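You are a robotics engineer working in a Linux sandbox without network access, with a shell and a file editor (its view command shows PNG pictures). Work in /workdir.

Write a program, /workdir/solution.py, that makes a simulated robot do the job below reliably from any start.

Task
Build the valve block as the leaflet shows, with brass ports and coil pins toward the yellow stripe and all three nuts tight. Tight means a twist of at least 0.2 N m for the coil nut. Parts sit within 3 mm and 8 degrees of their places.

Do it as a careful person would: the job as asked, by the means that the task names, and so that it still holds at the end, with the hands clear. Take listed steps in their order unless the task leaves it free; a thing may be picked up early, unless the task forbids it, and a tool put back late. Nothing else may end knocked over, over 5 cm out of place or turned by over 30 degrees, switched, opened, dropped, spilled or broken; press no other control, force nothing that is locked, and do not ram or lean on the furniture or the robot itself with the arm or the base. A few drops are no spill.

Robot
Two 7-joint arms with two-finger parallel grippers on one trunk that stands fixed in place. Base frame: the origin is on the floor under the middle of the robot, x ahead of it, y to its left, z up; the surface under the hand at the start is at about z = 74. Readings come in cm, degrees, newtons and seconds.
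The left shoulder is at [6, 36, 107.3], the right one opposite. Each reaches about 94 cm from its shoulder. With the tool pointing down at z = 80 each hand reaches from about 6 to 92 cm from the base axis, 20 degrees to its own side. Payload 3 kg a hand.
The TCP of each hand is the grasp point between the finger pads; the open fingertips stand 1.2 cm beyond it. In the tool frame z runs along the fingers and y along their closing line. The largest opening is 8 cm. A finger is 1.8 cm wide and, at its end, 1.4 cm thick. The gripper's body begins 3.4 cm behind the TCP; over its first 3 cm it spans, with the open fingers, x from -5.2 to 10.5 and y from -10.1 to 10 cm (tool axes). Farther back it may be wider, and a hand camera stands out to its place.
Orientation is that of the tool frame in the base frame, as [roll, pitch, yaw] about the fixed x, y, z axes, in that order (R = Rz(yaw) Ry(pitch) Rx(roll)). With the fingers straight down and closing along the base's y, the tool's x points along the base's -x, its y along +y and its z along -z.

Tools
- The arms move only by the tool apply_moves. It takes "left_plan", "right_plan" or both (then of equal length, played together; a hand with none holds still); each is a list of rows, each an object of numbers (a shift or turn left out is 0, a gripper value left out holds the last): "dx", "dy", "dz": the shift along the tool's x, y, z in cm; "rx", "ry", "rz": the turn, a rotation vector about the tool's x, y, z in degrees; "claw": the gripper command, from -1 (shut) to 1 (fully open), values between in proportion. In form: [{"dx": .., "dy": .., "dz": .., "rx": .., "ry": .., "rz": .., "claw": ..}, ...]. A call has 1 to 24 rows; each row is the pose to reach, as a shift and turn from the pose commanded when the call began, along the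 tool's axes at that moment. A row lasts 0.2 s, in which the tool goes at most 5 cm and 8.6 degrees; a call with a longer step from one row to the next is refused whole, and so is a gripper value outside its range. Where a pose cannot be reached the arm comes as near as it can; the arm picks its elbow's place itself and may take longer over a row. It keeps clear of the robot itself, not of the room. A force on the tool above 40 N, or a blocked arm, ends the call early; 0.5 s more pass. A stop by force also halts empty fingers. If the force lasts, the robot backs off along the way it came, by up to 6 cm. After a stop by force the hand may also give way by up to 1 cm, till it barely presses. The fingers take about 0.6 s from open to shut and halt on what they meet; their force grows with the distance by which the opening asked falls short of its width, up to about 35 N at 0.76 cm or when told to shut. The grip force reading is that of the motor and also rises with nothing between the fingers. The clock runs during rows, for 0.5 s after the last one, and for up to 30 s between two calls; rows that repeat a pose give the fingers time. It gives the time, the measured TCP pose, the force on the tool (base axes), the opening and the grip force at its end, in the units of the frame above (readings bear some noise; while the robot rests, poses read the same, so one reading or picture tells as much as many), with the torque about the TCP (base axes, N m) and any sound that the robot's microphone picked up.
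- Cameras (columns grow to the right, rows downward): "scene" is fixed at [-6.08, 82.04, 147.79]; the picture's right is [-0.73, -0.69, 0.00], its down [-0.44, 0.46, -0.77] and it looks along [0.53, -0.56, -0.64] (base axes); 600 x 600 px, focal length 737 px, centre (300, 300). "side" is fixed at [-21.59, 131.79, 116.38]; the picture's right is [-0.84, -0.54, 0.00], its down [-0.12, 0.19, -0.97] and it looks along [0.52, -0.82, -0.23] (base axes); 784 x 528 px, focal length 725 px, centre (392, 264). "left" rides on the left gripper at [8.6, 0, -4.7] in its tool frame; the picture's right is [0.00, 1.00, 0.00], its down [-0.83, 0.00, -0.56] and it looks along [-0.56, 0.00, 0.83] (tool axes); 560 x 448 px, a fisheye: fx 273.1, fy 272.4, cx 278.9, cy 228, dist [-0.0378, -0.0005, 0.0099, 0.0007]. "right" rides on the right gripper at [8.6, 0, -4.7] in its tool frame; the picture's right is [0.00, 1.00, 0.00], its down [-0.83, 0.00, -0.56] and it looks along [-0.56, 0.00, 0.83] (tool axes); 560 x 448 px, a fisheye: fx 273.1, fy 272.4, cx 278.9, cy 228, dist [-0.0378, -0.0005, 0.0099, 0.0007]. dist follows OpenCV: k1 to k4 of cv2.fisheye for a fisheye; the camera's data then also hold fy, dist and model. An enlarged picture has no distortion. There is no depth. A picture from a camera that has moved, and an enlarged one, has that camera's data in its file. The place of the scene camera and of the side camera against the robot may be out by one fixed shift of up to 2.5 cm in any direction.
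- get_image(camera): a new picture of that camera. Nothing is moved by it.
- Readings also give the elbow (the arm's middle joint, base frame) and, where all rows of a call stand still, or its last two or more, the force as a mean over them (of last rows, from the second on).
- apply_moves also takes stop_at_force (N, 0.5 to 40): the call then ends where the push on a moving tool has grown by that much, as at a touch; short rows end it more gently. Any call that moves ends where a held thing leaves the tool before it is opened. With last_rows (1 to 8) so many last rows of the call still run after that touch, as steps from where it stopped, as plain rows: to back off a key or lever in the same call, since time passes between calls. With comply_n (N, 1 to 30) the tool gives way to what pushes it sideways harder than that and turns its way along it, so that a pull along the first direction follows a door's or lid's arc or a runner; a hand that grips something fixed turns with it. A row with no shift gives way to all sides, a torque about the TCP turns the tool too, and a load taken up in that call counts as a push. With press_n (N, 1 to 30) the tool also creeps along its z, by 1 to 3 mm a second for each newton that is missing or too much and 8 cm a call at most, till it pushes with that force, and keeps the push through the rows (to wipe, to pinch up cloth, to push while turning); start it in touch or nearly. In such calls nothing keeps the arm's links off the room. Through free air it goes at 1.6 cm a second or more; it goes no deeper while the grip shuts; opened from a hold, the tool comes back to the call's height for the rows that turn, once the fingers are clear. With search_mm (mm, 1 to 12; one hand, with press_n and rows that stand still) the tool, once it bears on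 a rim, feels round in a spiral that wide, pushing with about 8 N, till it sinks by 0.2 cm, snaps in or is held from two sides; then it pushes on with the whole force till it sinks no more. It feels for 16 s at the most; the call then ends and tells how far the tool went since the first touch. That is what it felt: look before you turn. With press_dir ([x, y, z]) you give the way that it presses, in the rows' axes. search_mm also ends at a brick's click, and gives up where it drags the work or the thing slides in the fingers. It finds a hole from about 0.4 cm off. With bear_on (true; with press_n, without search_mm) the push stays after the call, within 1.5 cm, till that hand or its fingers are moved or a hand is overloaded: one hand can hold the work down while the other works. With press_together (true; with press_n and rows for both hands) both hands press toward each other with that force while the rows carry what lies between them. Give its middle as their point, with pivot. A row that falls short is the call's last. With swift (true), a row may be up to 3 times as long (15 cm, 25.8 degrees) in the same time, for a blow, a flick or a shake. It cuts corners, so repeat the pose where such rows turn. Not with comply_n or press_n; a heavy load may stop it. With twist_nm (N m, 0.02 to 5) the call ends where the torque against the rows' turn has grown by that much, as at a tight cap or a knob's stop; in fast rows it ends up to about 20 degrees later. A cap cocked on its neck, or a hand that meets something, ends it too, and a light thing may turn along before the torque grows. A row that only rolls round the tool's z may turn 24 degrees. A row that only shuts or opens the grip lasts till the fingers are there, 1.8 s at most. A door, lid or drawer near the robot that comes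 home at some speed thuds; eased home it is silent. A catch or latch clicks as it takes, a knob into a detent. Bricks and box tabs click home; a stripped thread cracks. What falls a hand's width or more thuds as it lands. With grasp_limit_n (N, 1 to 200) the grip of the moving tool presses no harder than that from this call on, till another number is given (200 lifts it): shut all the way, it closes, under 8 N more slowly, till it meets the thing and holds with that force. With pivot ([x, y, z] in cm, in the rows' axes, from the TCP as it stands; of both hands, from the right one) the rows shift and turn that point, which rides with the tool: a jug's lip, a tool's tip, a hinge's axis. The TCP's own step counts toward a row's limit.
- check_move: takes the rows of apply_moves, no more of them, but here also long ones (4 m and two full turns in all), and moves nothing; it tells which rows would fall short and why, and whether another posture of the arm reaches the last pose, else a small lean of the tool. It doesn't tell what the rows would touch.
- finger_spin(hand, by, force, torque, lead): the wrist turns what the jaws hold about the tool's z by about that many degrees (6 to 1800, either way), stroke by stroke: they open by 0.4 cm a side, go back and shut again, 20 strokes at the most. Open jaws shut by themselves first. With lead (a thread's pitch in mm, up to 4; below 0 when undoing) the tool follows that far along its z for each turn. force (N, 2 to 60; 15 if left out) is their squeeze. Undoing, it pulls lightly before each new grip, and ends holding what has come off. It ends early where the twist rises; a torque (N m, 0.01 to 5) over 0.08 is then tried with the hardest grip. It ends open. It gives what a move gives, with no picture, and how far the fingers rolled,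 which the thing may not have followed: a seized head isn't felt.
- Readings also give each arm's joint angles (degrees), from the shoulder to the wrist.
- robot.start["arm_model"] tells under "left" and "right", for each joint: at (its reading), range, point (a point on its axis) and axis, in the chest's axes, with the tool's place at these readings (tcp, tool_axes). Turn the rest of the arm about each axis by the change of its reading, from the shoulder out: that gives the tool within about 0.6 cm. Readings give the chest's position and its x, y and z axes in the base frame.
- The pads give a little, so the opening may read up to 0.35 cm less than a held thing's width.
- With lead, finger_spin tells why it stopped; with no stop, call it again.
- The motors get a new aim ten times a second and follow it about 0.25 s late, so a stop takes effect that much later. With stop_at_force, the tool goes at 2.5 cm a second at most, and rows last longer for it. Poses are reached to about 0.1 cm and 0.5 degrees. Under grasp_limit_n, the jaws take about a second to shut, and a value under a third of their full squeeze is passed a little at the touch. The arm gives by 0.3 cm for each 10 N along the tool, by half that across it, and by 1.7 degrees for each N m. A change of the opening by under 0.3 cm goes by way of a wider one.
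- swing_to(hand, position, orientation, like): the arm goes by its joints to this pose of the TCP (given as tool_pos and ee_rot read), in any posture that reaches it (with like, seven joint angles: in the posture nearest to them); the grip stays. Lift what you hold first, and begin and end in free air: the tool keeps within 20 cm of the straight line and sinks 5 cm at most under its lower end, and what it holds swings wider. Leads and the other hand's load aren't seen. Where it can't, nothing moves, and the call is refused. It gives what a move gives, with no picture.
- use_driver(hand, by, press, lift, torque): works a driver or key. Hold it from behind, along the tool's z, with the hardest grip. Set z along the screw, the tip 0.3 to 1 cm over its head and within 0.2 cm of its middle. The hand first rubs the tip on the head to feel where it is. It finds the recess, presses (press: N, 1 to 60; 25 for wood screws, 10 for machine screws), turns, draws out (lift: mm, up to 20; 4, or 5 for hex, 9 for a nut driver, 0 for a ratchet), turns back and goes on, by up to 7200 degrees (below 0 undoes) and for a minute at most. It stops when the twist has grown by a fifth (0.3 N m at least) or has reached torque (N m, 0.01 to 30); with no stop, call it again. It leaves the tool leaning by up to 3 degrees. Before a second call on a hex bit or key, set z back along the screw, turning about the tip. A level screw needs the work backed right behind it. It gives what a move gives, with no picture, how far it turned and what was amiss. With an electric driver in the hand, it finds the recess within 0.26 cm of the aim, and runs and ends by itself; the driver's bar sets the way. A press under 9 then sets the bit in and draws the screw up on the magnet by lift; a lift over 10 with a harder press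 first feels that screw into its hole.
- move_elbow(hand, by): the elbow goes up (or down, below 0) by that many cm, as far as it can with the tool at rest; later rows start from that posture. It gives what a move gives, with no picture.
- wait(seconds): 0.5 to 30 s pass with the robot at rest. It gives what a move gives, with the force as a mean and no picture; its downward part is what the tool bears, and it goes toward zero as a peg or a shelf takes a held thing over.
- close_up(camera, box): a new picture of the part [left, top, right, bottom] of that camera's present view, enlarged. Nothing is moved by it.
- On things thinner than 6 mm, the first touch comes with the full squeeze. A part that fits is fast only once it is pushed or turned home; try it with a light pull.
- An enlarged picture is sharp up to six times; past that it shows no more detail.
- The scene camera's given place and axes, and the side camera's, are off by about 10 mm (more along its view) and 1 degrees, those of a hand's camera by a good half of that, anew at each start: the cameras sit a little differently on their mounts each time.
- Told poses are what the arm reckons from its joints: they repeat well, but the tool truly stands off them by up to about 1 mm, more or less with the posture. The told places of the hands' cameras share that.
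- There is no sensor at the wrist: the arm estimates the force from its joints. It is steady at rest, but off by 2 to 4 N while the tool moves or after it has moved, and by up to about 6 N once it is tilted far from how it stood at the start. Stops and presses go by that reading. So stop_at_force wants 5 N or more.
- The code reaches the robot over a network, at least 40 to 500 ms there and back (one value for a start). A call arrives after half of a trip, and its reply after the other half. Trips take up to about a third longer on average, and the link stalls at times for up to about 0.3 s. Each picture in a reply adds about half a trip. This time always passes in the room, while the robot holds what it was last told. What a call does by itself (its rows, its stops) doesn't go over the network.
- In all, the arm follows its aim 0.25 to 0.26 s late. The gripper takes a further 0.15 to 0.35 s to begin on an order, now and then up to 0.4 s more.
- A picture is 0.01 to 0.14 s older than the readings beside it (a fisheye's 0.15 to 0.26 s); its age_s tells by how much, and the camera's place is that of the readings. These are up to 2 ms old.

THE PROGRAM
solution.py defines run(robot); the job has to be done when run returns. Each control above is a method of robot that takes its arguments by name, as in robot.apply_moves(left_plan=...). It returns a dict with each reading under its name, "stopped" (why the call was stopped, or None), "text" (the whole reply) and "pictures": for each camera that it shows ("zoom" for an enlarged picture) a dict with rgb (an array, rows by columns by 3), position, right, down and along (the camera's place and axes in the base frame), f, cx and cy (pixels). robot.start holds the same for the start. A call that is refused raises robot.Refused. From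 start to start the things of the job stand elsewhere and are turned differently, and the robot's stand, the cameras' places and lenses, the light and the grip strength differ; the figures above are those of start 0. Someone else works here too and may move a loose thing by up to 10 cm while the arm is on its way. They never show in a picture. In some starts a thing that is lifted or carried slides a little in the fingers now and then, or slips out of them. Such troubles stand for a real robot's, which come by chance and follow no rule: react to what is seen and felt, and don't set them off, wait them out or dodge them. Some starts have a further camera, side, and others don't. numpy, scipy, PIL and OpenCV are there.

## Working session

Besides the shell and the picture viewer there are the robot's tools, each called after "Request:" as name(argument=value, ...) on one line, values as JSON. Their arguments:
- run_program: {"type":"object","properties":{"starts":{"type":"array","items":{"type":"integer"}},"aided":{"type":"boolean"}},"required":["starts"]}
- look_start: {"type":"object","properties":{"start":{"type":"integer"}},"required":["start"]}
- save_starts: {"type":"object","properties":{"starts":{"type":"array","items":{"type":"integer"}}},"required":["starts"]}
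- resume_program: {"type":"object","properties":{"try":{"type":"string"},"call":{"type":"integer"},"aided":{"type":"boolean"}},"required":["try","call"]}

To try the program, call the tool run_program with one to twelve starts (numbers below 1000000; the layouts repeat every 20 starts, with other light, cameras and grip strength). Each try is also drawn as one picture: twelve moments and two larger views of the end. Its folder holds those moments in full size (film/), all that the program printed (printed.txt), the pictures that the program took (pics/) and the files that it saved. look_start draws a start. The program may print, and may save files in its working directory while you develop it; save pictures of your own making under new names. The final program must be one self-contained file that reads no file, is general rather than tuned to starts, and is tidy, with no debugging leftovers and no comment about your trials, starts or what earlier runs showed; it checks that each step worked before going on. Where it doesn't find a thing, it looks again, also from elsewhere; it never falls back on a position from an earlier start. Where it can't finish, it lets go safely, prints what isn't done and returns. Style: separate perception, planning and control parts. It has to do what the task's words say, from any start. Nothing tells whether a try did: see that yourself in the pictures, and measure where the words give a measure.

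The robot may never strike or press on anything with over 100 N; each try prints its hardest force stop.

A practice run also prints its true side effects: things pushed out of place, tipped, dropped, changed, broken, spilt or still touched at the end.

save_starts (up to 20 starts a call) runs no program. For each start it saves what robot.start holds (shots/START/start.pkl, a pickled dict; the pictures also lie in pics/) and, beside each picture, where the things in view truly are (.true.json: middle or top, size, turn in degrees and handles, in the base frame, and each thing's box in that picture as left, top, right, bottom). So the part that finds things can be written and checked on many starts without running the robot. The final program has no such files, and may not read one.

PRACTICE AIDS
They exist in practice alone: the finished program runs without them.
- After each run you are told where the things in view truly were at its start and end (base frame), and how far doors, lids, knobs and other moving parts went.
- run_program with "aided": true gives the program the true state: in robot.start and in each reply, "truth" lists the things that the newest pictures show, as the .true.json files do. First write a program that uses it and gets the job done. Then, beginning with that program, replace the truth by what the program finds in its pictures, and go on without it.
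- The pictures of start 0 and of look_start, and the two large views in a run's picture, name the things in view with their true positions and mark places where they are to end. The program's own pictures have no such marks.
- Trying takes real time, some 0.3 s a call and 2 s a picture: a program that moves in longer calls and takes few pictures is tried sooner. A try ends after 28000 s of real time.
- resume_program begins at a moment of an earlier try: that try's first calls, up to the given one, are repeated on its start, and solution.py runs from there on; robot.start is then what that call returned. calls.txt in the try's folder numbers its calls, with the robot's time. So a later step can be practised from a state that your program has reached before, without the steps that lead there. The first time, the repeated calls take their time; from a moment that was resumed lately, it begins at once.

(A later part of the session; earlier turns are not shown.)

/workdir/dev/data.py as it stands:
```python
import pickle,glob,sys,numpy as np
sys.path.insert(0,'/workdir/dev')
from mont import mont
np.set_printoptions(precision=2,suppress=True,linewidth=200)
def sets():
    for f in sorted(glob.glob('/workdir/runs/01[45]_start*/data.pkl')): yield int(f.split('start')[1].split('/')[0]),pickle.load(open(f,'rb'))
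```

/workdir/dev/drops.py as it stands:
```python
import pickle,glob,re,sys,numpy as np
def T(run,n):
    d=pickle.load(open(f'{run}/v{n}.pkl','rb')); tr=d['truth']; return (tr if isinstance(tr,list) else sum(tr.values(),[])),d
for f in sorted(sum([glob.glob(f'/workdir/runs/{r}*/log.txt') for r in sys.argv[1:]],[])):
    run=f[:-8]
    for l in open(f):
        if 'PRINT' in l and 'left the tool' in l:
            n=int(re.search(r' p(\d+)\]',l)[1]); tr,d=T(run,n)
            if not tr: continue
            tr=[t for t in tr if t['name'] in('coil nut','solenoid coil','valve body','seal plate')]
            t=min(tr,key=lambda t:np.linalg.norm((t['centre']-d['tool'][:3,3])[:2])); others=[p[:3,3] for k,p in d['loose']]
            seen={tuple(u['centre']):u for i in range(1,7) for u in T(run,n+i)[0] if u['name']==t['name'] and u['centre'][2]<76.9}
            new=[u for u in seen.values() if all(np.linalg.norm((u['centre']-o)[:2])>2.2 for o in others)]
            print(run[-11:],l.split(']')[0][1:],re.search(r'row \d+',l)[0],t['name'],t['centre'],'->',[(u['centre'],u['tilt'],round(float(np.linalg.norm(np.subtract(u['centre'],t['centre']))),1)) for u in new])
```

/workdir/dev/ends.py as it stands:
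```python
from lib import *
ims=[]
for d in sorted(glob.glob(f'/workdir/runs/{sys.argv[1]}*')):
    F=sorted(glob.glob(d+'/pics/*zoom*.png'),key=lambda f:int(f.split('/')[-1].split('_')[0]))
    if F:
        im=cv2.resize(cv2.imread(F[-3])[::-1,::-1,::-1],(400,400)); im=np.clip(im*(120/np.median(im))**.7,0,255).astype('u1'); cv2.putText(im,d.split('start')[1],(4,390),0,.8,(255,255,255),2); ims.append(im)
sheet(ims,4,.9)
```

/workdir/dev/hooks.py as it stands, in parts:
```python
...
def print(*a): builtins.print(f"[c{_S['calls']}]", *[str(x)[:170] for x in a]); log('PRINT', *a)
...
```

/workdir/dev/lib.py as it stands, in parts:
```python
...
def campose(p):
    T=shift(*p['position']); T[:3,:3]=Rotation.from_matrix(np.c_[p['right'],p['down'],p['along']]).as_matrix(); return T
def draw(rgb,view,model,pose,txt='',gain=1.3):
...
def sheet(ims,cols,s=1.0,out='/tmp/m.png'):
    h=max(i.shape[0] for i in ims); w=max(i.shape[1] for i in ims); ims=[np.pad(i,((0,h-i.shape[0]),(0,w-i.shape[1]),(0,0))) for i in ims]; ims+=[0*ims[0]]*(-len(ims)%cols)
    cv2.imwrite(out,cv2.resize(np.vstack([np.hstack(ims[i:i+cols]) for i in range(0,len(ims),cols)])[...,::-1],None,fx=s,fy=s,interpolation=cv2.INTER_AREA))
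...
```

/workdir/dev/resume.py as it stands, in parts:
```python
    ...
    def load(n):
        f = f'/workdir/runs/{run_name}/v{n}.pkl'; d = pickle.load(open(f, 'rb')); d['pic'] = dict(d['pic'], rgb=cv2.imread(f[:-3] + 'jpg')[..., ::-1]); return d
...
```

View /tmp/m.png

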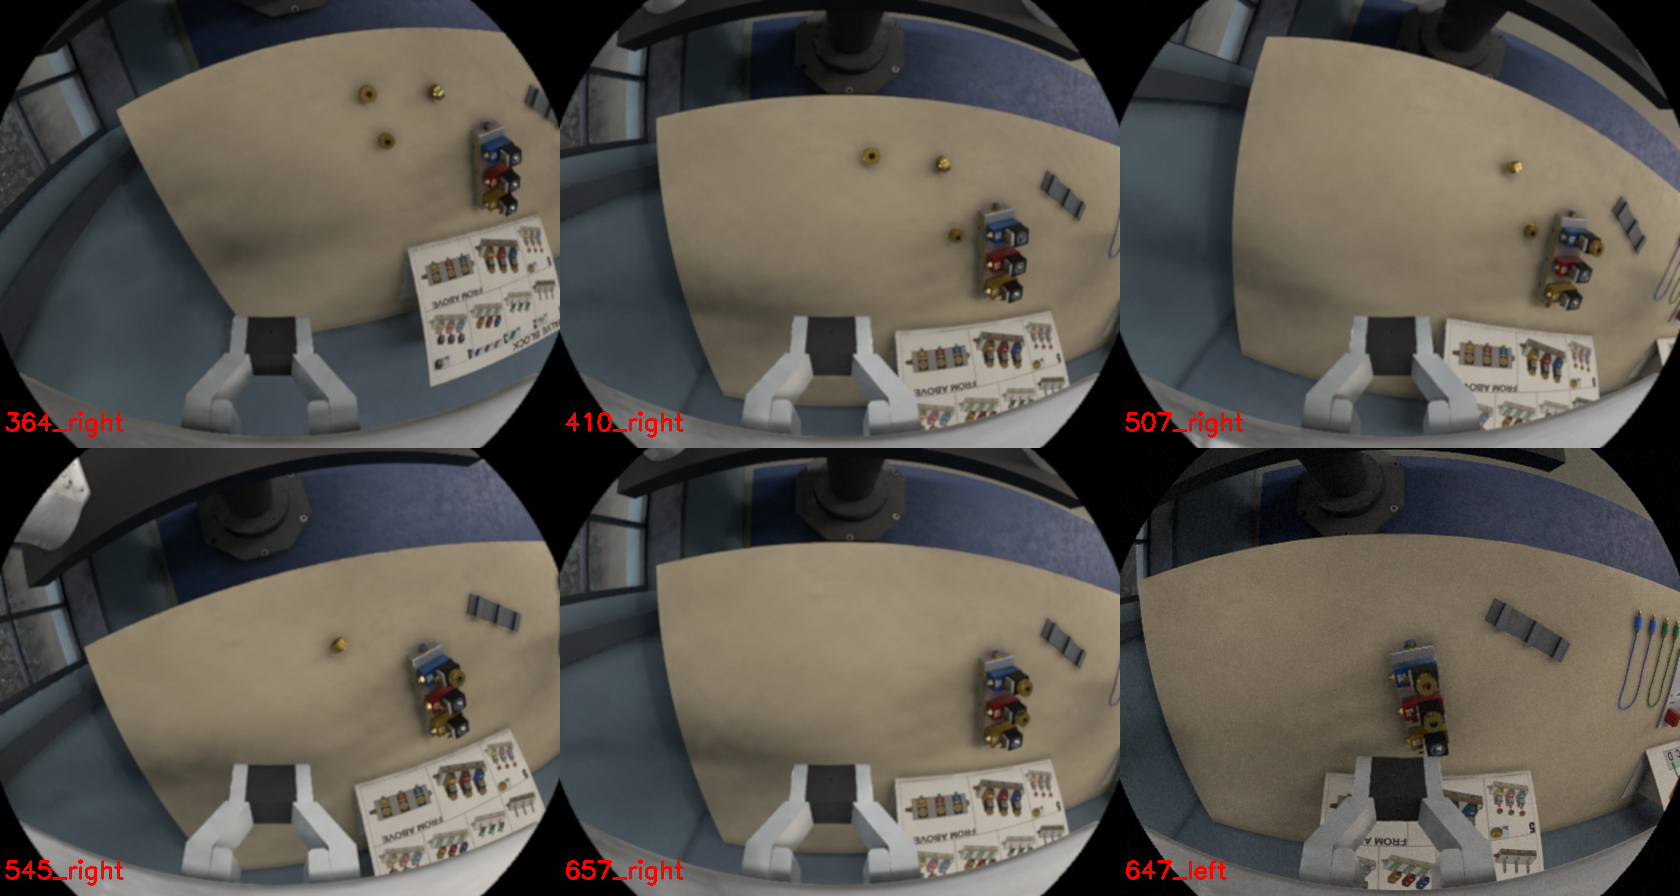

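```bash
cd /workdir/dev; python3 - <<'EOF'
from lib import *
import json
d='/workdir/runs/048_start3002/pics/'
ims=[]
for n in ('351','393','486','522','524'):
    p=json.load(open(d+n+'_zoom.json')); o=np.array(p['position']); a=np.array(p['along']); print(n,o+a*(74.7-o[2])/a[2])
    im=cv2.imread(d+n+'_zoom.png')[...,::-1].copy(); cv2.putText(im,n,(4,30),0,.8,(255,0,0),2); ims.append(im)
sheet(ims,5,.5)
EOF
awk '{printf "%s:%s:%s ", $1,$2,substr($4,1,2)} END {print ""}' ../runs/048_start3002/calls.txt | grep -o " 4[5-9][0-9]:[^ ]*" | tr -d '\n'; echo; grep -l "floor" -r ../runs/*/printed.txt ../runs/*/*.txt 2>/dev/null | head; grep -h "left the tool" ../runs/*/printed.txt | grep -o "row [0-9]*" | sort -k2 -n | uniq -c | tr '\n' ';'; python3 drops.py 0 2>/dev/null | cut -c1-170 | tail -40
```

```text
351 [42.06 -9.43 74.7 ]
393 [47.27  3.98 74.7 ]
486 [49.61  3.13 74.7 ]
522 [46.42  7.55 74.7 ]
524 [61.08 23.32 74.7 ]
 450:958.1:ge 451:960.3:ap 452:960.5:ge 453:962.7:ap 454:964.0:sw 455:965.2:sw 456:966.1:ap 457:966.3:ge 458:968.8:ap 459:970.9:ap 460:971.1:ge 461:973.0:ap 462:973.2:ge 463:975.1:ap 464:975.3:ge 465:986.9:ap 466:990.8:ap 467:992.1:sw 468:993.3:sw 469:994.6:ap 470:994.8:cl 471:998.0:ap 472:998.2:cl 473:1004.6:ap 474:1004.8:cl 475:1010.2:ap 476:1010.4:cl 477:1013.9:ap 478:1015.8:ap 479:1017.5:ap 480:1020.6:ap 481:1023.4:ap 482:1024.5:ap 483:1025.4:mo 484:1026.4:mo 485:1028.7:ap 486:1030.2:sw 487:1031.1:ap 488:1031.3:ge 489:1033.5:ap 490:1033.7:ge 491:1035.9:ap 492:1037.4:sw 493:1038.3:ap 494:1038.5:ge 495:1040.3:ap 496:1042.7:ap 497:1042.9:ge 498:1044.9:ap 499:1045.0:ge
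      1 row 1;      2 row 2;      5 row 7;      7 row 8;      8 row 9;      3 row 10;     12 row 11;      3 row 12;      1 row 15;      1 row 16;      1 row 17;      1 row 21;020_start42 424s c202 p51 row 9 valve body [48.7, 12.1, 75.2] -> [([48.9, 10.1, 75.2], 0, 2.0)]
020_start42 651s c316 p78 row 8 solenoid coil [47.7, -8.5, 75.4] -> [([49.8, -4.4, 75.4], 0, 4.6)]
020_start42 757s c373 p92 row 8 coil nut [39.6, -5.3, 74.8] -> [([39.8, -5.3, 74.7], 0, 0.2)]
020_start43 258s c102 p28 row 9 seal plate [46.9, 43.3, 75.6] -> [([47.3, 40.2, 74.6], 180, 3.3)]
026_start43 285s c113 p33 row 9 valve body [63.4, 47.6, 75.2] -> [([61.4, 51.1, 75.4], 90, 4.0)]
026_start43 730s c313 p79 row 12 coil nut [45.0, -5.9, 74.8] -> [([22.3, -6.2, 0.7], 180, 77.5)]
026_start61 123s c56 p18 row 11 seal plate [46.1, 39.5, 75.6] -> [([42.5, 38.1, 75.2], 19, 3.9)]
026_start61 692s c351 p83 row 12 coil nut [38.7, 5.1, 74.8] -> [([38.7, 5.1, 74.7], 0, 0.1)]
026_start72 236s c108 p33 row 11 valve body [40.3, 19.2, 75.2] -> [([40.3, 19.3, 75.2], 0, 0.1)]
026_start72 318s c143 p42 row 9 valve body [40.3, 19.3, 75.2] -> [([41.0, 15.5, 75.4], 90, 3.9)]
026_start72 500s c218 p58 row 11 valve body [51.1, 15.6, 75.2] -> [([50.8, 15.3, 75.2], 0, 0.4)]
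026_start74 238s c118 p33 row 10 valve body [56.2, 55.6, 75.2] -> [([56.2, 55.6, 75.2], 0, 0.0)]
026_start74 300s c147 p42 row 11 valve body [56.2, 55.6, 75.2] -> [([56.7, 56.9, 75.2], 0, 1.4)]
026_start74 859s c431 p100 row 11 coil nut [42.4, 5.8, 74.8] -> [([36.5, 3.5, 74.7], 180, 6.3)]
026_start74 912s c459 p109 row 12 coil nut [36.5, 3.5, 74.7] -> [([60.0, 13.2, 74.7], 180, 25.4)]
027_start74 254s c118 p33 row 11 valve body [56.2, 55.5, 75.2] -> [([56.1, 55.5, 75.2], 0, 0.1)]
027_start74 736s c352 p97 row 15 coil nut [47.0, -28.2, 74.8] -> [([52.6, -9.7, 74.7], 0, 19.3)]
027_start83 325s c128 p38 row 10 valve body [41.9, 59.0, 75.3] -> [([45.8, 60.8, 75.4], 90, 4.3)]
027_start83 710s c299 p76 row 7 coil nut [45.1, -5.9, 74.7] -> [([44.7, -5.7, 74.7], 0, 0.4)]
027_start83 990s c432 p103 row 16 coil nut [56.3, -19.1, 74.8] -> [([56.9, -3.1, 74.7], 0, 16.0)]
```

View /tmp/m.png

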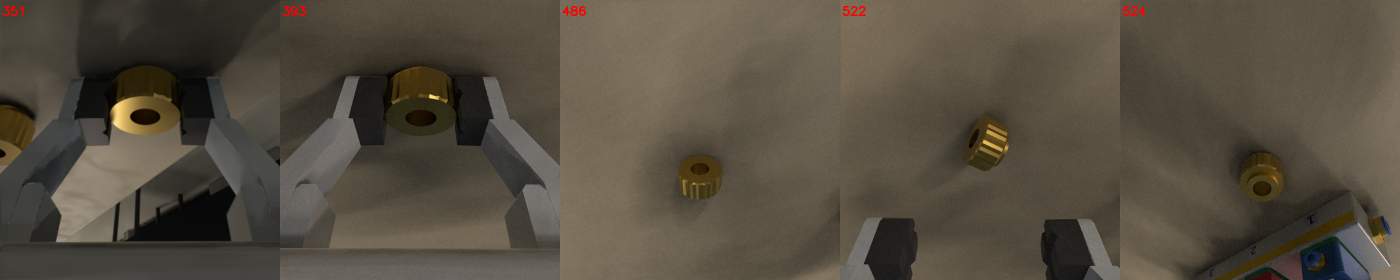

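```bash
cd /workdir/dev; python3 ends.py 048; cmp ../solution.py final_v3.py && echo same
```

```text
same
```

View /tmp/m.png

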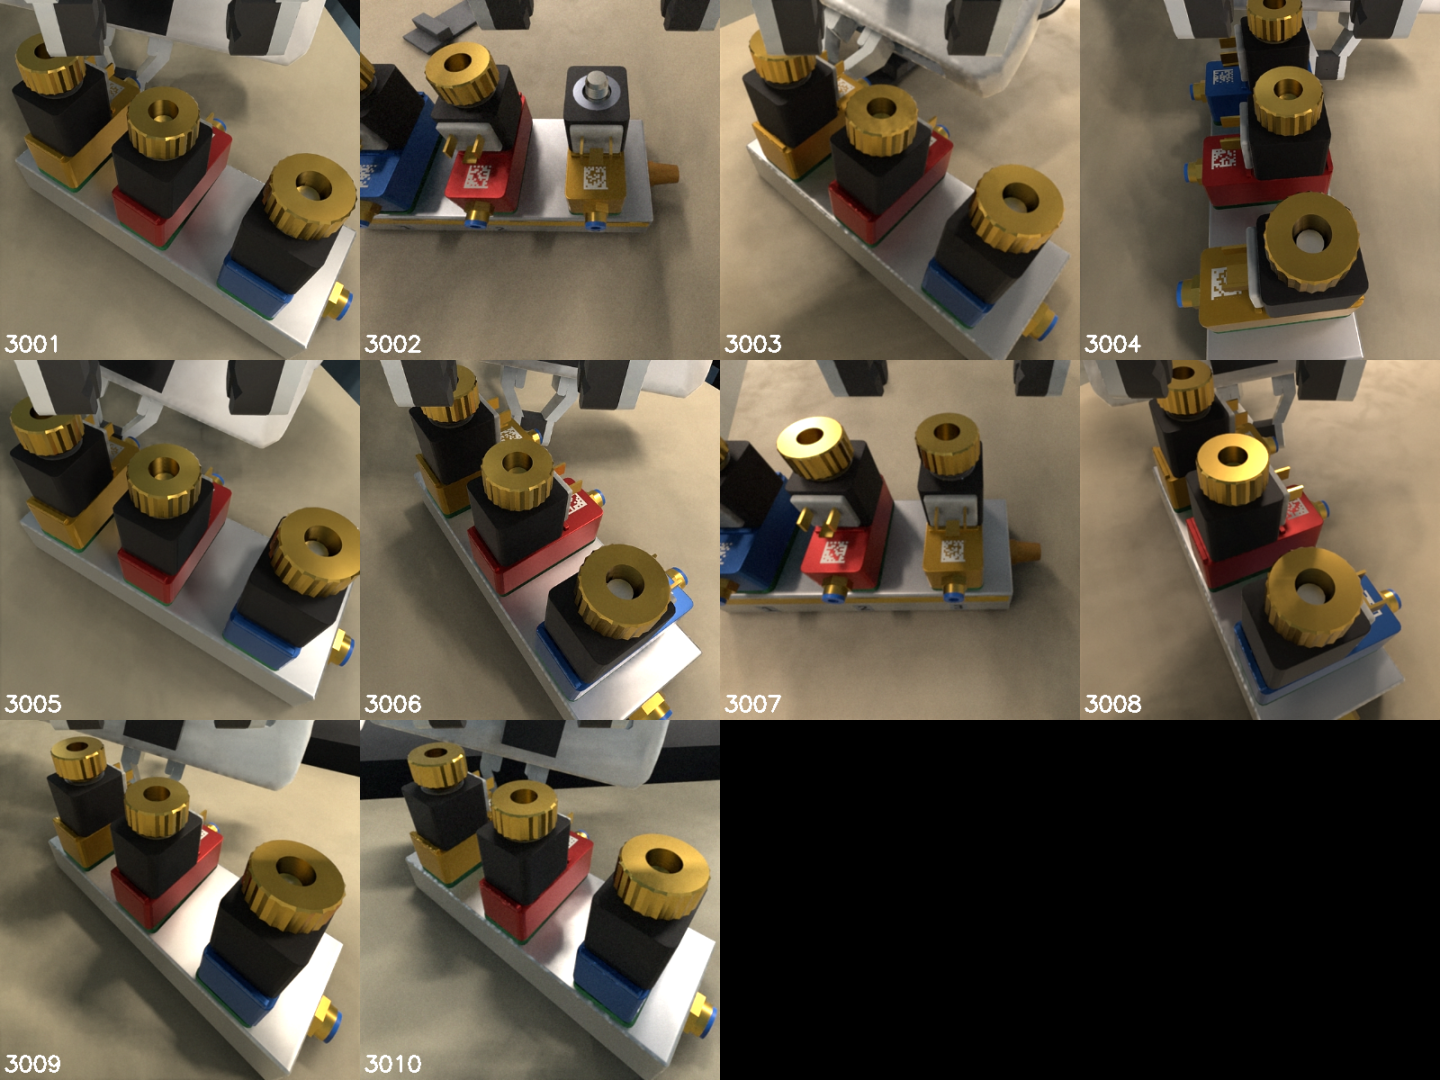

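Request:
run_program(starts=[3011,3012,3013,3014,3015,3016,3017,3018,3019,3020])

```text
start 3011: the program ran to its end; ended at 1473 s after 600 calls; force stops 0; side effects: none; picture: runs/049_start3011/film.png
truly, at the start (base frame, cm): valve manifold middle [47.8, 1.1, 78.5], turned -96.0 degrees; seal plate middle [44.8, 41.9, 75.6], turned -91.0 degrees; valve body middle [51.9, 32.3, 75.2], turned -16.0 degrees; solenoid coil middle [30.2, 8.1, 75.4], turned 136.0 degrees; seal plate middle [44.7, 35.7, 75.6], turned -91.0 degrees; valve body middle [45.6, 51.1, 75.2], turned 93.0 degrees; solenoid coil middle [57.2, 8.3, 75.4], turned -50.0 degrees; seal plate middle [44.6, 29.5, 75.6], turned -91.0 degrees; valve body middle [59.9, 38.0, 75.2], turned -22.0 degrees; solenoid coil middle [38.1, -6.0, 75.4], turned -122.0 degrees; coil nut middle [38.7, 5.4, 74.7], turned -58.0 degrees; coil nut middle [39.7, -18.9, 74.7], turned 165.0 degrees; coil nut middle [63.3, -17.5, 74.7], turned -73.0 degrees; leaflet middle [78.2, 23.1, 87.3], turned -80.0 degrees; seal rest middle [44.7, 35.7, 74.7], turned -91.0 degrees
truly, at the end (base frame, cm): valve manifold middle [47.7, 1.1, 78.5], turned -96.0 degrees; seal plate middle [47.3, -3.8, 77.0], turned -96.0 degrees; valve body middle [48.0, 7.1, 78.4], turned -97.0 degrees; solenoid coil middle [48.8, 7.1, 80.8], turned -97.0 degrees; seal plate middle [48.4, 7.1, 77.0], turned -97.0 degrees; valve body middle [47.4, 1.6, 78.4], turned -96.0 degrees; solenoid coil middle [48.2, 1.6, 80.8], turned -96.0 degrees; seal plate middle [47.8, 1.6, 77.0], turned -97.0 degrees; valve body middle [46.9, -3.8, 78.4], turned -97.0 degrees; solenoid coil middle [47.6, -3.8, 80.8], turned -98.0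 degrees; coil nut middle [48.2, -3.9, 82.9], turned 169.0 degrees; coil nut middle [49.4, 7.0, 82.9], turned 32.0 degrees; coil nut middle [48.8, 1.5, 82.9], turned 150.0 degrees; blue plug middle [34.0, 64.5, 74.7], turned -90.0 degrees; blue plug middle [34.0, 70.5, 74.7], turned -90.0 degrees; blue air hose middle [46.0, 67.5, 74.3]

start 3012: the program ran to its end; ended at 1262 s after 558 calls; force stops 0; side effects: none; picture: runs/049_start3012/film.png
truly, at the start (base frame, cm): valve manifold middle [53.7, 0.3, 78.5], turned 26.0 degrees; seal plate middle [47.0, 37.1, 75.6], turned -56.0 degrees; valve body middle [40.3, 19.2, 75.2], turned 90.0 degrees; solenoid coil middle [44.6, -29.9, 75.4], turned 82.0 degrees; seal plate middle [50.4, 31.9, 75.6], turned -56.0 degrees; valve body middle [51.1, 15.6, 75.2], turned 165.0 degrees; solenoid coil middle [63.1, -16.6, 75.4], turned 170.0 degrees; seal plate middle [53.9, 26.8, 75.6], turned -56.0 degrees; valve body middle [33.5, 35.2, 75.2], turned 121.0 degrees; solenoid coil middle [56.7, -11.1, 75.4], turned 171.0 degrees; coil nut middle [36.8, -7.6, 74.7], turned 57.0 degrees; coil nut middle [47.1, -15.9, 74.7], turned -110.0 degrees; coil nut middle [34.3, -37.3, 74.7], turned -120.0 degrees; leaflet middle [83.0, 5.9, 87.3], turned -81.0 degrees; seal rest middle [50.4, 31.9, 74.7], turned -56.0 degrees
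truly, at the end (base frame, cm): valve manifold middle [53.5, 0.1, 78.5], turned 22.0 degrees; seal plate middle [53.0, -0.1, 77.0], turned 22.0 degrees; valve body middle [48.0, -2.5, 78.4], turned 21.0 degrees; solenoid coil middle [47.7, -1.8, 80.8], turned 21.0 degrees; seal plate middle [47.9, -2.2, 77.0], turned 22.0 degrees; valve body middle [53.1, -0.5, 78.4], turned 21.0 degrees; solenoid coil middle [52.8, 0.3, 80.8], turned 21.0 degrees; seal plate middle [58.1, 1.9, 77.0], turned 22.0 degrees; valve body middle [58.3, 1.5, 78.4], turned 21.0 degrees; solenoid coil middle [57.9, 2.2, 80.8], turned 20.0 degrees; coil nut middle [52.6, 0.8, 82.9], turned 35.0 degrees; coil nut middle [47.5, -1.2, 82.9], turned -133.0 degrees; coil nut middle [57.7, 2.8, 82.9], turned -113.0 degrees; blue plug middle [39.0, 59.5, 74.7], turned -90.0 degrees; blue plug middle [39.0, 65.5, 74.7], turned -90.0 degrees; green plug middle [39.0, 71.5, 74.7], turned -90.0 degrees

start 3013: the program ran to its end; ended at 1281 s after 601 calls; force stops 0; side effects: none; picture: runs/049_start3013/film.png
truly, at the start (base frame, cm): valve manifold middle [62.0, 8.5, 78.5], turned 93.0 degrees; seal plate middle [53.5, 47.7, 75.6], turned -85.0 degrees; valve body middle [69.2, 24.5, 75.2], turned -59.0 degrees; solenoid coil middle [77.8, 2.5, 75.4], turned -111.0 degrees; seal plate middle [54.1, 41.6, 75.6], turned -85.0 degrees; valve body middle [77.8, 35.8, 75.2], turned -109.0 degrees; solenoid coil middle [56.2, -21.6, 75.4], turned -16.0 degrees; seal plate middle [54.7, 35.4, 75.6], turned -85.0 degrees; valve body middle [79.3, 12.9, 75.2], turned 85.0 degrees; solenoid coil middle [50.1, 6.5, 75.4], turned -2.0 degrees; coil nut middle [68.5,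 33.0, 74.7], turned -145.0 degrees; coil nut middle [78.8, -15.3, 74.7], turned 18.0 degrees; coil nut middle [71.3, -1.9, 74.7], turned 171.0 degrees; seal rest middle [54.1, 41.6, 74.7], turned -85.0 degrees; leaflet middle [99.3, 14.5, 87.3], turned -81.0 degrees
truly, at the end (base frame, cm): valve manifold middle [62.2, 8.7, 78.5], turned 88.0 degrees; seal plate middle [62.4, 13.5, 77.0], turned 88.0 degrees; valve body middle [62.4, 2.6, 78.4], turned 88.0 degrees; solenoid coil middle [61.8, 8.0, 80.8], turned 87.0 degrees; seal plate middle [62.2, 8.0, 77.0], turned 88.0 degrees; valve body middle [62.6, 8.0, 78.4], turned 87.0 degrees; solenoid coil middle [61.7, 2.5, 80.8], turned 87.0 degrees; seal plate middle [62.0, 2.6, 77.0], turned 88.0 degrees; valve body middle [62.8, 13.5, 78.4], turned 87.0 degrees; solenoid coil middle [62.0, 13.5, 80.8], turned 87.0 degrees; coil nut middle [61.0, 2.6, 82.9], turned -108.0 degrees; coil nut middle [61.2, 8.1, 82.9], turned 54.0 degrees; coil nut middle [61.3, 13.6, 82.9], turned -158.0 degrees; blue plug middle [54.1, 69.5, 74.7], turned -90.0 degrees; blue plug middle [54.1, 75.5, 74.7], turned -90.0 degrees; green plug middle [54.1, 81.5, 74.7], turned -90.0 degrees
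Station 1: the blue body is not where it was.

start 3014: the program ran to its end; ended at 1561 s after 649 calls; force stops 0; side effects: none; picture: runs/049_start3014/film.png
truly, at the start (base frame, cm): valve manifold middle [55.3, 20.2, 78.5], turned 166.0 degrees; seal plate middle [43.7, 44.4, 75.6], turned -108.0 degrees; valve body middle [56.2, 55.5, 75.2], turned 79.0 degrees; solenoid coil middle [63.2, -31.4, 75.4], turned -24.0 degrees; seal plate middle [41.7, 38.5, 75.6], turned -108.0 degrees; valve body middle [62.2, 39.8, 75.2], turned -20.0 degrees; solenoid coil middle [72.9, 2.6, 75.4], turned 21.0 degrees; seal plate middle [39.8, 32.6, 75.6], turned -108.0 degrees; valve body middle [40.1, 22.2, 75.2], turned -155.0 degrees; solenoid coil middle [58.8, 3.5, 75.4], turned 23.0 degrees; coil nut middle [42.4, 5.8, 74.7], turned 35.0 degrees; coil nut middle [47.0, -28.2, 74.7], turned 45.0 degrees; coil nut middle [45.9, -19.1, 74.7], turned 22.0 degrees; seal rest middle [41.7, 38.5, 74.7], turned -108.0 degrees
truly, at the end (base frame, cm): valve manifold middle [55.2, 20.6, 78.5], turned 166.0 degrees; seal plate middle [55.8, 20.5, 77.0], turned 166.0 degrees; valve body middle [61.2, 19.5, 78.4], turned 165.0 degrees; solenoid coil middle [61.0, 18.8, 80.8], turned 164.0 degrees; seal plate middle [61.1, 19.1, 77.0], turned 164.0 degrees; valve body middle [55.9, 20.8, 78.4], turned 166.0 degrees; solenoid coil middle [50.3, 21.4, 80.8], turned 165.0 degrees; seal plate middle [50.4, 21.8, 77.0], turned 165.0 degrees; valve body middle [50.5, 22.2, 78.4], turned 165.0 degrees; solenoid coil middle [55.6, 20.1, 80.8], turned 164.0 degrees; coil nut middle [50.2, 20.8, 82.9], turned 168.0 degrees; coil nut middle [60.8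, 18.1, 82.9], turned 166.0 degrees; coil nut middle [55.5, 19.5, 82.9], turned 145.0 degrees; blue plug middle [44.0, 69.5, 74.7], turned -90.0 degrees; blue plug middle [44.0, 75.5, 74.7], turned -90.0 degrees; green plug middle [44.0, 81.5, 74.7], turned -90.0 degrees
Station 2: the red body is not where it was.

start 3015: the program ran to its end; ended at 1481 s after 614 calls; force stops 0; side effects: none; picture: runs/049_start3015/film.png
truly, at the start (base frame, cm): valve manifold middle [50.1, 12.7, 78.5], turned 147.0 degrees; seal plate middle [37.7, 43.7, 75.6], turned -100.0 degrees; valve body middle [31.2, 56.9, 75.2], turned -28.0 degrees; solenoid coil middle [61.6, -24.3, 75.4], turned -171.0 degrees; seal plate middle [36.6, 37.6, 75.6], turned -100.0 degrees; valve body middle [52.2, 52.7, 75.2], turned 60.0 degrees; solenoid coil middle [36.6, -5.4, 75.4], turned 73.0 degrees; seal plate middle [35.5, 31.5, 75.6], turned -100.0 degrees; valve body middle [54.6, 42.2, 75.2], turned 88.0 degrees; solenoid coil middle [57.7, -14.6, 75.4], turned -48.0 degrees; coil nut middle [37.0, -13.3, 74.7], turned 53.0 degrees; coil nut middle [35.2, 13.4, 74.7], turned -170.0 degrees; coil nut middle [60.6, -3.3, 74.7], turned 89.0 degrees; leaflet middle [76.3, 14.1, 87.3], turned -85.0 degrees
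truly, at the end (base frame, cm): valve manifold middle [50.2, 12.6, 78.5], turned 143.0 degrees; seal plate middle [46.3, 15.5, 77.0], turned 143.0 degrees; valve body middle [55.3, 9.2, 78.4], turned 142.0 degrees; solenoid coil middle [54.8, 8.6, 80.8], turned 141.0 degrees; seal plate middle [50.7, 12.2, 77.0], turned 143.0 degrees; valve body middle [50.9, 12.5, 78.4], turned 143.0 degrees; solenoid coil middle [46.1, 15.2, 80.8], turned 145.0 degrees; seal plate middle [55.0, 8.8, 77.0], turned 143.0 degrees; valve body middle [46.6, 15.9, 78.4], turned 143.0 degrees; solenoid coil middle [50.5, 11.9, 80.8], turned 142.0 degrees; coil nut middle [54.4, 8.1, 82.9], turned 146.0 degrees; coil nut middle [50.0, 11.4, 82.9], turned -76.0 degrees; coil nut middle [45.7, 14.8, 82.9], turned 171.0 degrees; blue plug middle [34.0, 69.5, 74.7], turned -90.0 degrees; blue plug middle [34.0, 75.5, 74.7], turned -90.0 degrees; blue air hose middle [46.0, 72.5, 74.3]
Station 3: the left arm stopped: stopped in row 7 (left hand): the held thing left the tool; the commanded pose is now the measured one.

start 3016: the program ran to its end; ended at 1340 s after 609 calls; force stops 0; side effects: none; picture: runs/049_start3016/film.png
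truly, at the start (base frame, cm): valve manifold middle [45.6, 9.3, 78.5], turned -57.0 degrees; seal plate middle [48.0, 35.8, 75.6], turned -110.0 degrees; valve body middle [39.3, 49.1, 75.2], turned -169.0 degrees; solenoid coil middle [44.5, -8.5, 75.4], turned -29.0 degrees; seal plate middle [46.0, 30.0, 75.6], turned -110.0 degrees; valve body middle [71.3, 31.4, 75.2], turned -19.0 degrees; solenoid coil middle [60.4, 7.1, 75.4], turned -141.0 degrees; seal plate middle [43.9, 24.2, 75.6], turned -110.0 degrees; valve body middle [64.2, 54.7, 75.2], turned 135.0 degrees; solenoid coil middle [57.6, -6.9, 75.4], turned -155.0 degrees; coil nut middle [69.5, -11.8, 74.7], turned -34.0 degrees; coil nut middle [70.8, -2.6, 74.7], turned -64.0 degrees; coil nut middle [70.7, -23.9, 74.7], turned -135.0 degrees; leaflet middle [90.4, 18.0, 87.3], turned -93.0 degrees; seal rest middle [46.0, 30.0, 74.7], turned -110.0 degrees
truly, at the end (base frame, cm): valve manifold middle [45.5, 9.4, 78.5], turned -57.0 degrees; seal plate middle [48.2, 5.2, 77.0], turned -57.0 degrees; valve body middle [41.8, 14.2, 78.4], turned -57.0 degrees; solenoid coil middle [42.5, 14.7, 80.8], turned -57.0 degrees; seal plate middle [42.2, 14.5, 77.0], turned -57.0 degrees; valve body middle [44.9, 9.7, 78.4], turned -57.0 degrees; solenoid coil middle [45.5, 10.1, 80.8], turned -57.0 degrees; seal plate middle [45.3, 9.9, 77.0], turned -57.0 degrees; valve body middle [47.9, 5.1, 78.4], turned -57.0 degrees; solenoid coil middle [48.5, 5.5, 80.8], turned -57.0 degrees; coil nut middle [46.0, 10.4, 83.1], turned -69.0 degrees; coil nut middle [79.4, 9.1, 75.3], turned 57.0 degrees; coil nut middle [43.0, 15.0, 83.1], turned -168.0 degrees; blue plug middle [44.1, 69.5, 74.7],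 turned -90.0 degrees; blue plug middle [44.1, 75.5, 74.7], turned -90.0 degrees; green plug middle [44.1, 81.5, 74.7], turned -90.0 degrees
Station 1: the seal plate caught on its way down the post.
Station 2: the left arm stopped: stopped in row 7 (left hand): the held thing left the tool; the commanded pose is now the measured one.
Station 3: the left arm stopped: stopped in row 11 (left hand): the held thing left the tool; the commanded pose is now the measured one.
Station 3: no hand can get at the nut.
Station 3: no hand can get at the nut.
Station 3: no hand can get at the nut.
Station 3: no hand can get at the nut.
Station 3: no hand can get at the nut.
Station 3: no hand can get at the nut.
Station 3: no hand can get at the nut.
Giving up: the nut could not be fitted on station 3.
Not done: the nut of station 1 is not known to be tight.
Not done: the nut of station 2 is not known to be tight.
Not done: station 3 lacks its nut.

start 3017: the program ran to its end; ended at 1202 s after 559 calls; force stops 0; side effects: none; picture: runs/049_start3017/film.png
truly, at the start (base frame, cm): valve manifold middle [59.2, 16.1, 78.5], turned -91.0 degrees; seal plate middle [49.0, 49.0, 75.6], turned -86.0 degrees; valve body middle [82.1, 45.5, 75.2], turned -158.0 degrees; solenoid coil middle [46.7, -6.9, 75.4], turned -19.0 degrees; seal plate middle [49.4, 42.8, 75.6], turned -86.0 degrees; valve body middle [67.6, 24.3, 75.2], turned 13.0 degrees; solenoid coil middle [49.8, -15.3, 75.4], turned 5.0 degrees; seal plate middle [49.9, 36.6, 75.6], turned -86.0 degrees; valve body middle [71.1, 7.3, 75.2], turned -33.0 degrees; solenoid coil middle [50.4, 14.9, 75.4], turned 162.0 degrees; coil nut middle [50.6, 24.7, 74.7], turned -86.0 degrees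; coil nut middle [43.5, 14.4, 74.7], turned 140.0 degrees; coil nut middle [58.2, -5.4, 74.7], turned 81.0 degrees; seal rest middle [49.4, 42.8, 74.7], turned -86.0 degrees
truly, at the end (base frame, cm): valve manifold middle [59.5, 16.2, 78.5], turned -94.0 degrees; seal plate middle [59.1, 11.3, 77.0], turned -94.0 degrees; valve body middle [59.5, 22.3, 78.4], turned -94.0 degrees; solenoid coil middle [60.0, 16.8, 80.8], turned -97.0 degrees; seal plate middle [59.6, 16.8, 77.0], turned -93.0 degrees; valve body middle [59.2, 16.8, 78.4], turned -94.0 degrees; solenoid coil middle [60.3, 22.3, 80.8], turned -94.0 degrees; seal plate middle [59.9, 22.3, 77.0], turned -94.0 degrees; valve body middle [58.8, 11.4, 78.4], turned -94.0 degrees; solenoid coil middle [59.5, 11.3, 80.8], turned -95.0 degrees; coil nut middle [60.2, 11.2, 82.9], turned 130.0 degrees; coil nut middle [60.9, 22.2, 82.9], turned -4.0 degrees; coil nut middle [60.5, 16.7, 82.9], turned -61.0 degrees; blue plug middle [44.0, 69.5, 74.7], turned -90.0 degrees; blue plug middle [44.0, 75.5, 74.7], turned -90.0 degrees; green plug middle [44.0, 81.5, 74.7], turned -90.0 degrees

start 3018: the program ran to its end; ended at 1464 s after 676 calls; force stops 0; side effects: none; picture: runs/049_start3018/film.png
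truly, at the start (base frame, cm): valve manifold middle [51.2, 4.3, 78.5], turned 16.0 degrees; seal plate middle [34.6, 41.2, 75.6], turned -68.0 degrees; valve body middle [29.5, 16.0, 75.2], turned -25.0 degrees; solenoid coil middle [47.4, -5.6, 75.4], turned 119.0 degrees; seal plate middle [36.9, 35.4, 75.6], turned -68.0 degrees; valve body middle [49.5, 28.2, 75.2], turned 141.0 degrees; solenoid coil middle [49.3, -22.3, 75.4], turned -64.0 degrees; seal plate middle [39.3, 29.7, 75.6], turned -68.0 degrees; valve body middle [54.6, 42.8, 75.2], turned 172.0 degrees; solenoid coil middle [59.6, -23.9, 75.4], turned 178.0 degrees; coil nut middle [36.6, -18.6, 74.7], turned 164.0 degrees; coil nut middle [30.0, 0.3, 74.7], turned -164.0 degrees; coil nut middle [32.0, -12.3, 74.7], turned -47.0 degrees; leaflet middle [76.1, 14.7, 87.3], turned -95.0 degrees; seal rest middle [36.9, 35.4, 74.7], turned -68.0 degrees
truly, at the end (base frame, cm): valve manifold middle [51.5, 3.9, 78.5], turned 13.0 degrees; seal plate middle [56.2, 5.0, 77.0], turned 12.0 degrees; valve body middle [45.6, 2.2, 78.4], turned 12.0 degrees; solenoid coil middle [56.1, 5.3, 80.8], turned 12.0 degrees; seal plate middle [50.8, 3.8, 77.0], turned 13.0 degrees; valve body middle [50.9, 3.3, 78.4], turned 13.0 degrees; solenoid coil middle [45.4, 3.0, 80.8], turned 10.0 degrees; seal plate middle [45.5, 2.6, 77.0], turned 13.0 degrees; valve body middle [56.3, 4.5, 78.4], turned 13.0 degrees; solenoid coil middle [50.7, 4.1, 80.8], turned 12.0 degrees; coil nut middle [45.3, 3.5, 82.9], turned 133.0 degrees; coil nut middle [56.0, 6.0, 82.9], turned 162.0 degrees; coil nut middle [50.6, 4.7, 82.9], turned -76.0 degrees; blue plug middle [34.0, 59.5, 74.7], turned -90.0 degrees;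 blue plug middle [34.0, 65.5, 74.7], turned -90.0 degrees; blue air hose middle [46.0, 62.5, 74.3]
Station 2: the left arm stopped: stopped in row 1 (left hand): the held thing left the tool; the commanded pose is now the measured one.

start 3019: the program ran to its end; ended at 1358 s after 633 calls; force stops 0; side effects: none; picture: runs/049_start3019/film.png
truly, at the start (base frame, cm): valve manifold middle [50.0, 20.7, 78.5], turned 31.0 degrees; seal plate middle [44.6, 53.3, 75.6], turned -83.0 degrees; valve body middle [57.6, 38.6, 75.2], turned -155.0 degrees; solenoid coil middle [46.8, -18.3, 75.4], turned 28.0 degrees; seal plate middle [45.4, 47.1, 75.6], turned -83.0 degrees; valve body middle [60.2, 49.3, 75.2], turned -79.0 degrees; solenoid coil middle [49.0, 2.0, 75.4], turned -28.0 degrees; seal plate middle [46.1, 41.0, 75.6], turned -83.0 degrees; valve body middle [63.5, 2.0, 75.2], turned -43.0 degrees; solenoid coil middle [59.5, -14.4, 75.4], turned -105.0 degrees; coil nut middle [35.9, -5.4, 74.7], turned 179.0 degrees; coil nut middle [63.2, -26.0, 74.7], turned -150.0 degrees; coil nut middle [47.8, -11.4, 74.7], turned 32.0 degrees; leaflet middle [83.3, 19.9, 87.3], turned -91.0 degrees; seal rest middle [45.4, 47.1, 74.7], turned -83.0 degrees
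truly, at the end (base frame, cm): valve manifold middle [49.8, 20.8, 78.5], turned 31.0 degrees; seal plate middle [54.0, 23.2, 77.0], turned 30.0 degrees; valve body middle [44.8, 17.3, 78.4], turned 30.0 degrees; solenoid coil middle [44.4, 18.0, 80.8], turned 30.0 degrees; seal plate middle [49.2, 20.5, 77.0], turned 31.0 degrees; valve body middle [49.5, 20.1, 78.4], turned 30.0 degrees; solenoid coil middle [49.0, 20.8, 80.8], turned 30.0 degrees; seal plate middle [44.6, 17.7, 77.0], turned 29.0 degrees; valve body middle [54.2, 22.9, 78.4], turned 30.0 degrees; solenoid coil middle [53.8, 23.6, 80.8], turned 30.0 degrees; coil nut middle [53.5, 24.1, 82.9], turned 163.0 degrees; coil nut middle [44.1, 18.5, 82.9], turned -154.0 degrees; coil nut middle [48.8, 21.3, 82.9], turned 27.0 degrees; blue plug middle [39.1, 69.5, 74.7], turned -90.0 degrees; blue plug middle [39.1, 75.5, 74.7], turned -90.0 degrees; seal rest middle [45.4, 47.1, 74.7], turned -83.0 degrees
Station 2: the left arm stopped: stopped in row 13 (left hand): the held thing left the tool; the commanded pose is now the measured one.
Station 2: the coil is not where it was.

start 3020: the program ran to its end; ended at 1528 s after 741 calls; force stops 0; side effects: none; picture: runs/049_start3020/film.png
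truly, at the start (base frame, cm): valve manifold middle [46.7, 7.9, 78.5], turned -176.0 degrees; seal plate middle [45.9, 47.8, 75.6], turned -105.0 degrees; valve body middle [54.1, 37.5, 75.2], turned 178.0 degrees; solenoid coil middle [55.1, 21.7, 75.4], turned -62.0 degrees; seal plate middle [44.3, 41.8, 75.6], turned -105.0 degrees; valve body middle [43.5, 62.4, 75.2], turned 20.0 degrees; solenoid coil middle [65.1, -7.8, 75.4], turned -173.0 degrees; seal plate middle [42.7, 35.8, 75.6], turned -105.0 degrees; valve body middle [33.9, 23.6, 75.2], turned 142.0 degrees; solenoid coil middle [37.9, -7.9, 75.4], turned -131.0 degrees; coil nut middle [50.7, -11.9, 74.7], turned -179.0 degrees; coil nut middle [60.3, -25.1, 74.7], turned -169.0 degrees; coil nut middle [59.5, -18.7, 74.7], turned -62.0 degrees; leaflet middle [75.5, 18.6, 87.3], turned -86.0 degrees; seal rest middle [44.3, 41.8, 74.7], turned -105.0 degrees
truly, at the end (base frame, cm): valve manifold middle [46.6, 7.9, 78.5], turned -178.0 degrees; seal plate middle [41.7, 7.7, 77.0], turned -178.0 degrees; valve body middle [52.7, 8.4, 78.4], turned -179.0 degrees; solenoid coil middle [52.7, 7.7, 80.8], turned -179.0 degrees; seal plate middle [47.2, 7.9, 77.0], turned -179.0 degrees; valve body middle [47.2, 8.3, 78.4], turned -179.0 degrees; solenoid coil middle [47.3, 7.5, 80.8], turned -180.0 degrees; seal plate middle [52.7, 8.0, 77.0], turned -179.0 degrees; valve body middle [41.7, 8.1, 78.4], turned -179.0 degrees; solenoid coil middle [41.8, 7.3, 80.8], turned -180.0 degrees; coil nut middle [41.7, 6.7, 82.9], turned -33.0 degrees; coil nut middle [52.7, 7.1, 82.9], turned -24.0 degrees; coil nut middle [47.2, 6.9, 82.9], turned 83.0 degrees; blue plug middle [34.1, 69.5, 74.7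], turned -90.0 degrees; blue plug middle [34.1, 75.5, 74.7], turned -90.0 degrees; blue air hose middle [46.0, 72.5, 74.3]
Station 3: the seal plate missed the tip of its post.
Station 2: the left arm stopped: stopped in row 8 (left hand): the held thing left the tool; the commanded pose is now the measured one.
Station 3: the right arm stopped: stopped in row 1 (right hand): the held thing left the tool; the commanded pose is now the measured one.
Station 3: the right arm stopped: stopped in row 2 (right hand): the held thing left the tool; the commanded pose is now the measured one.
```

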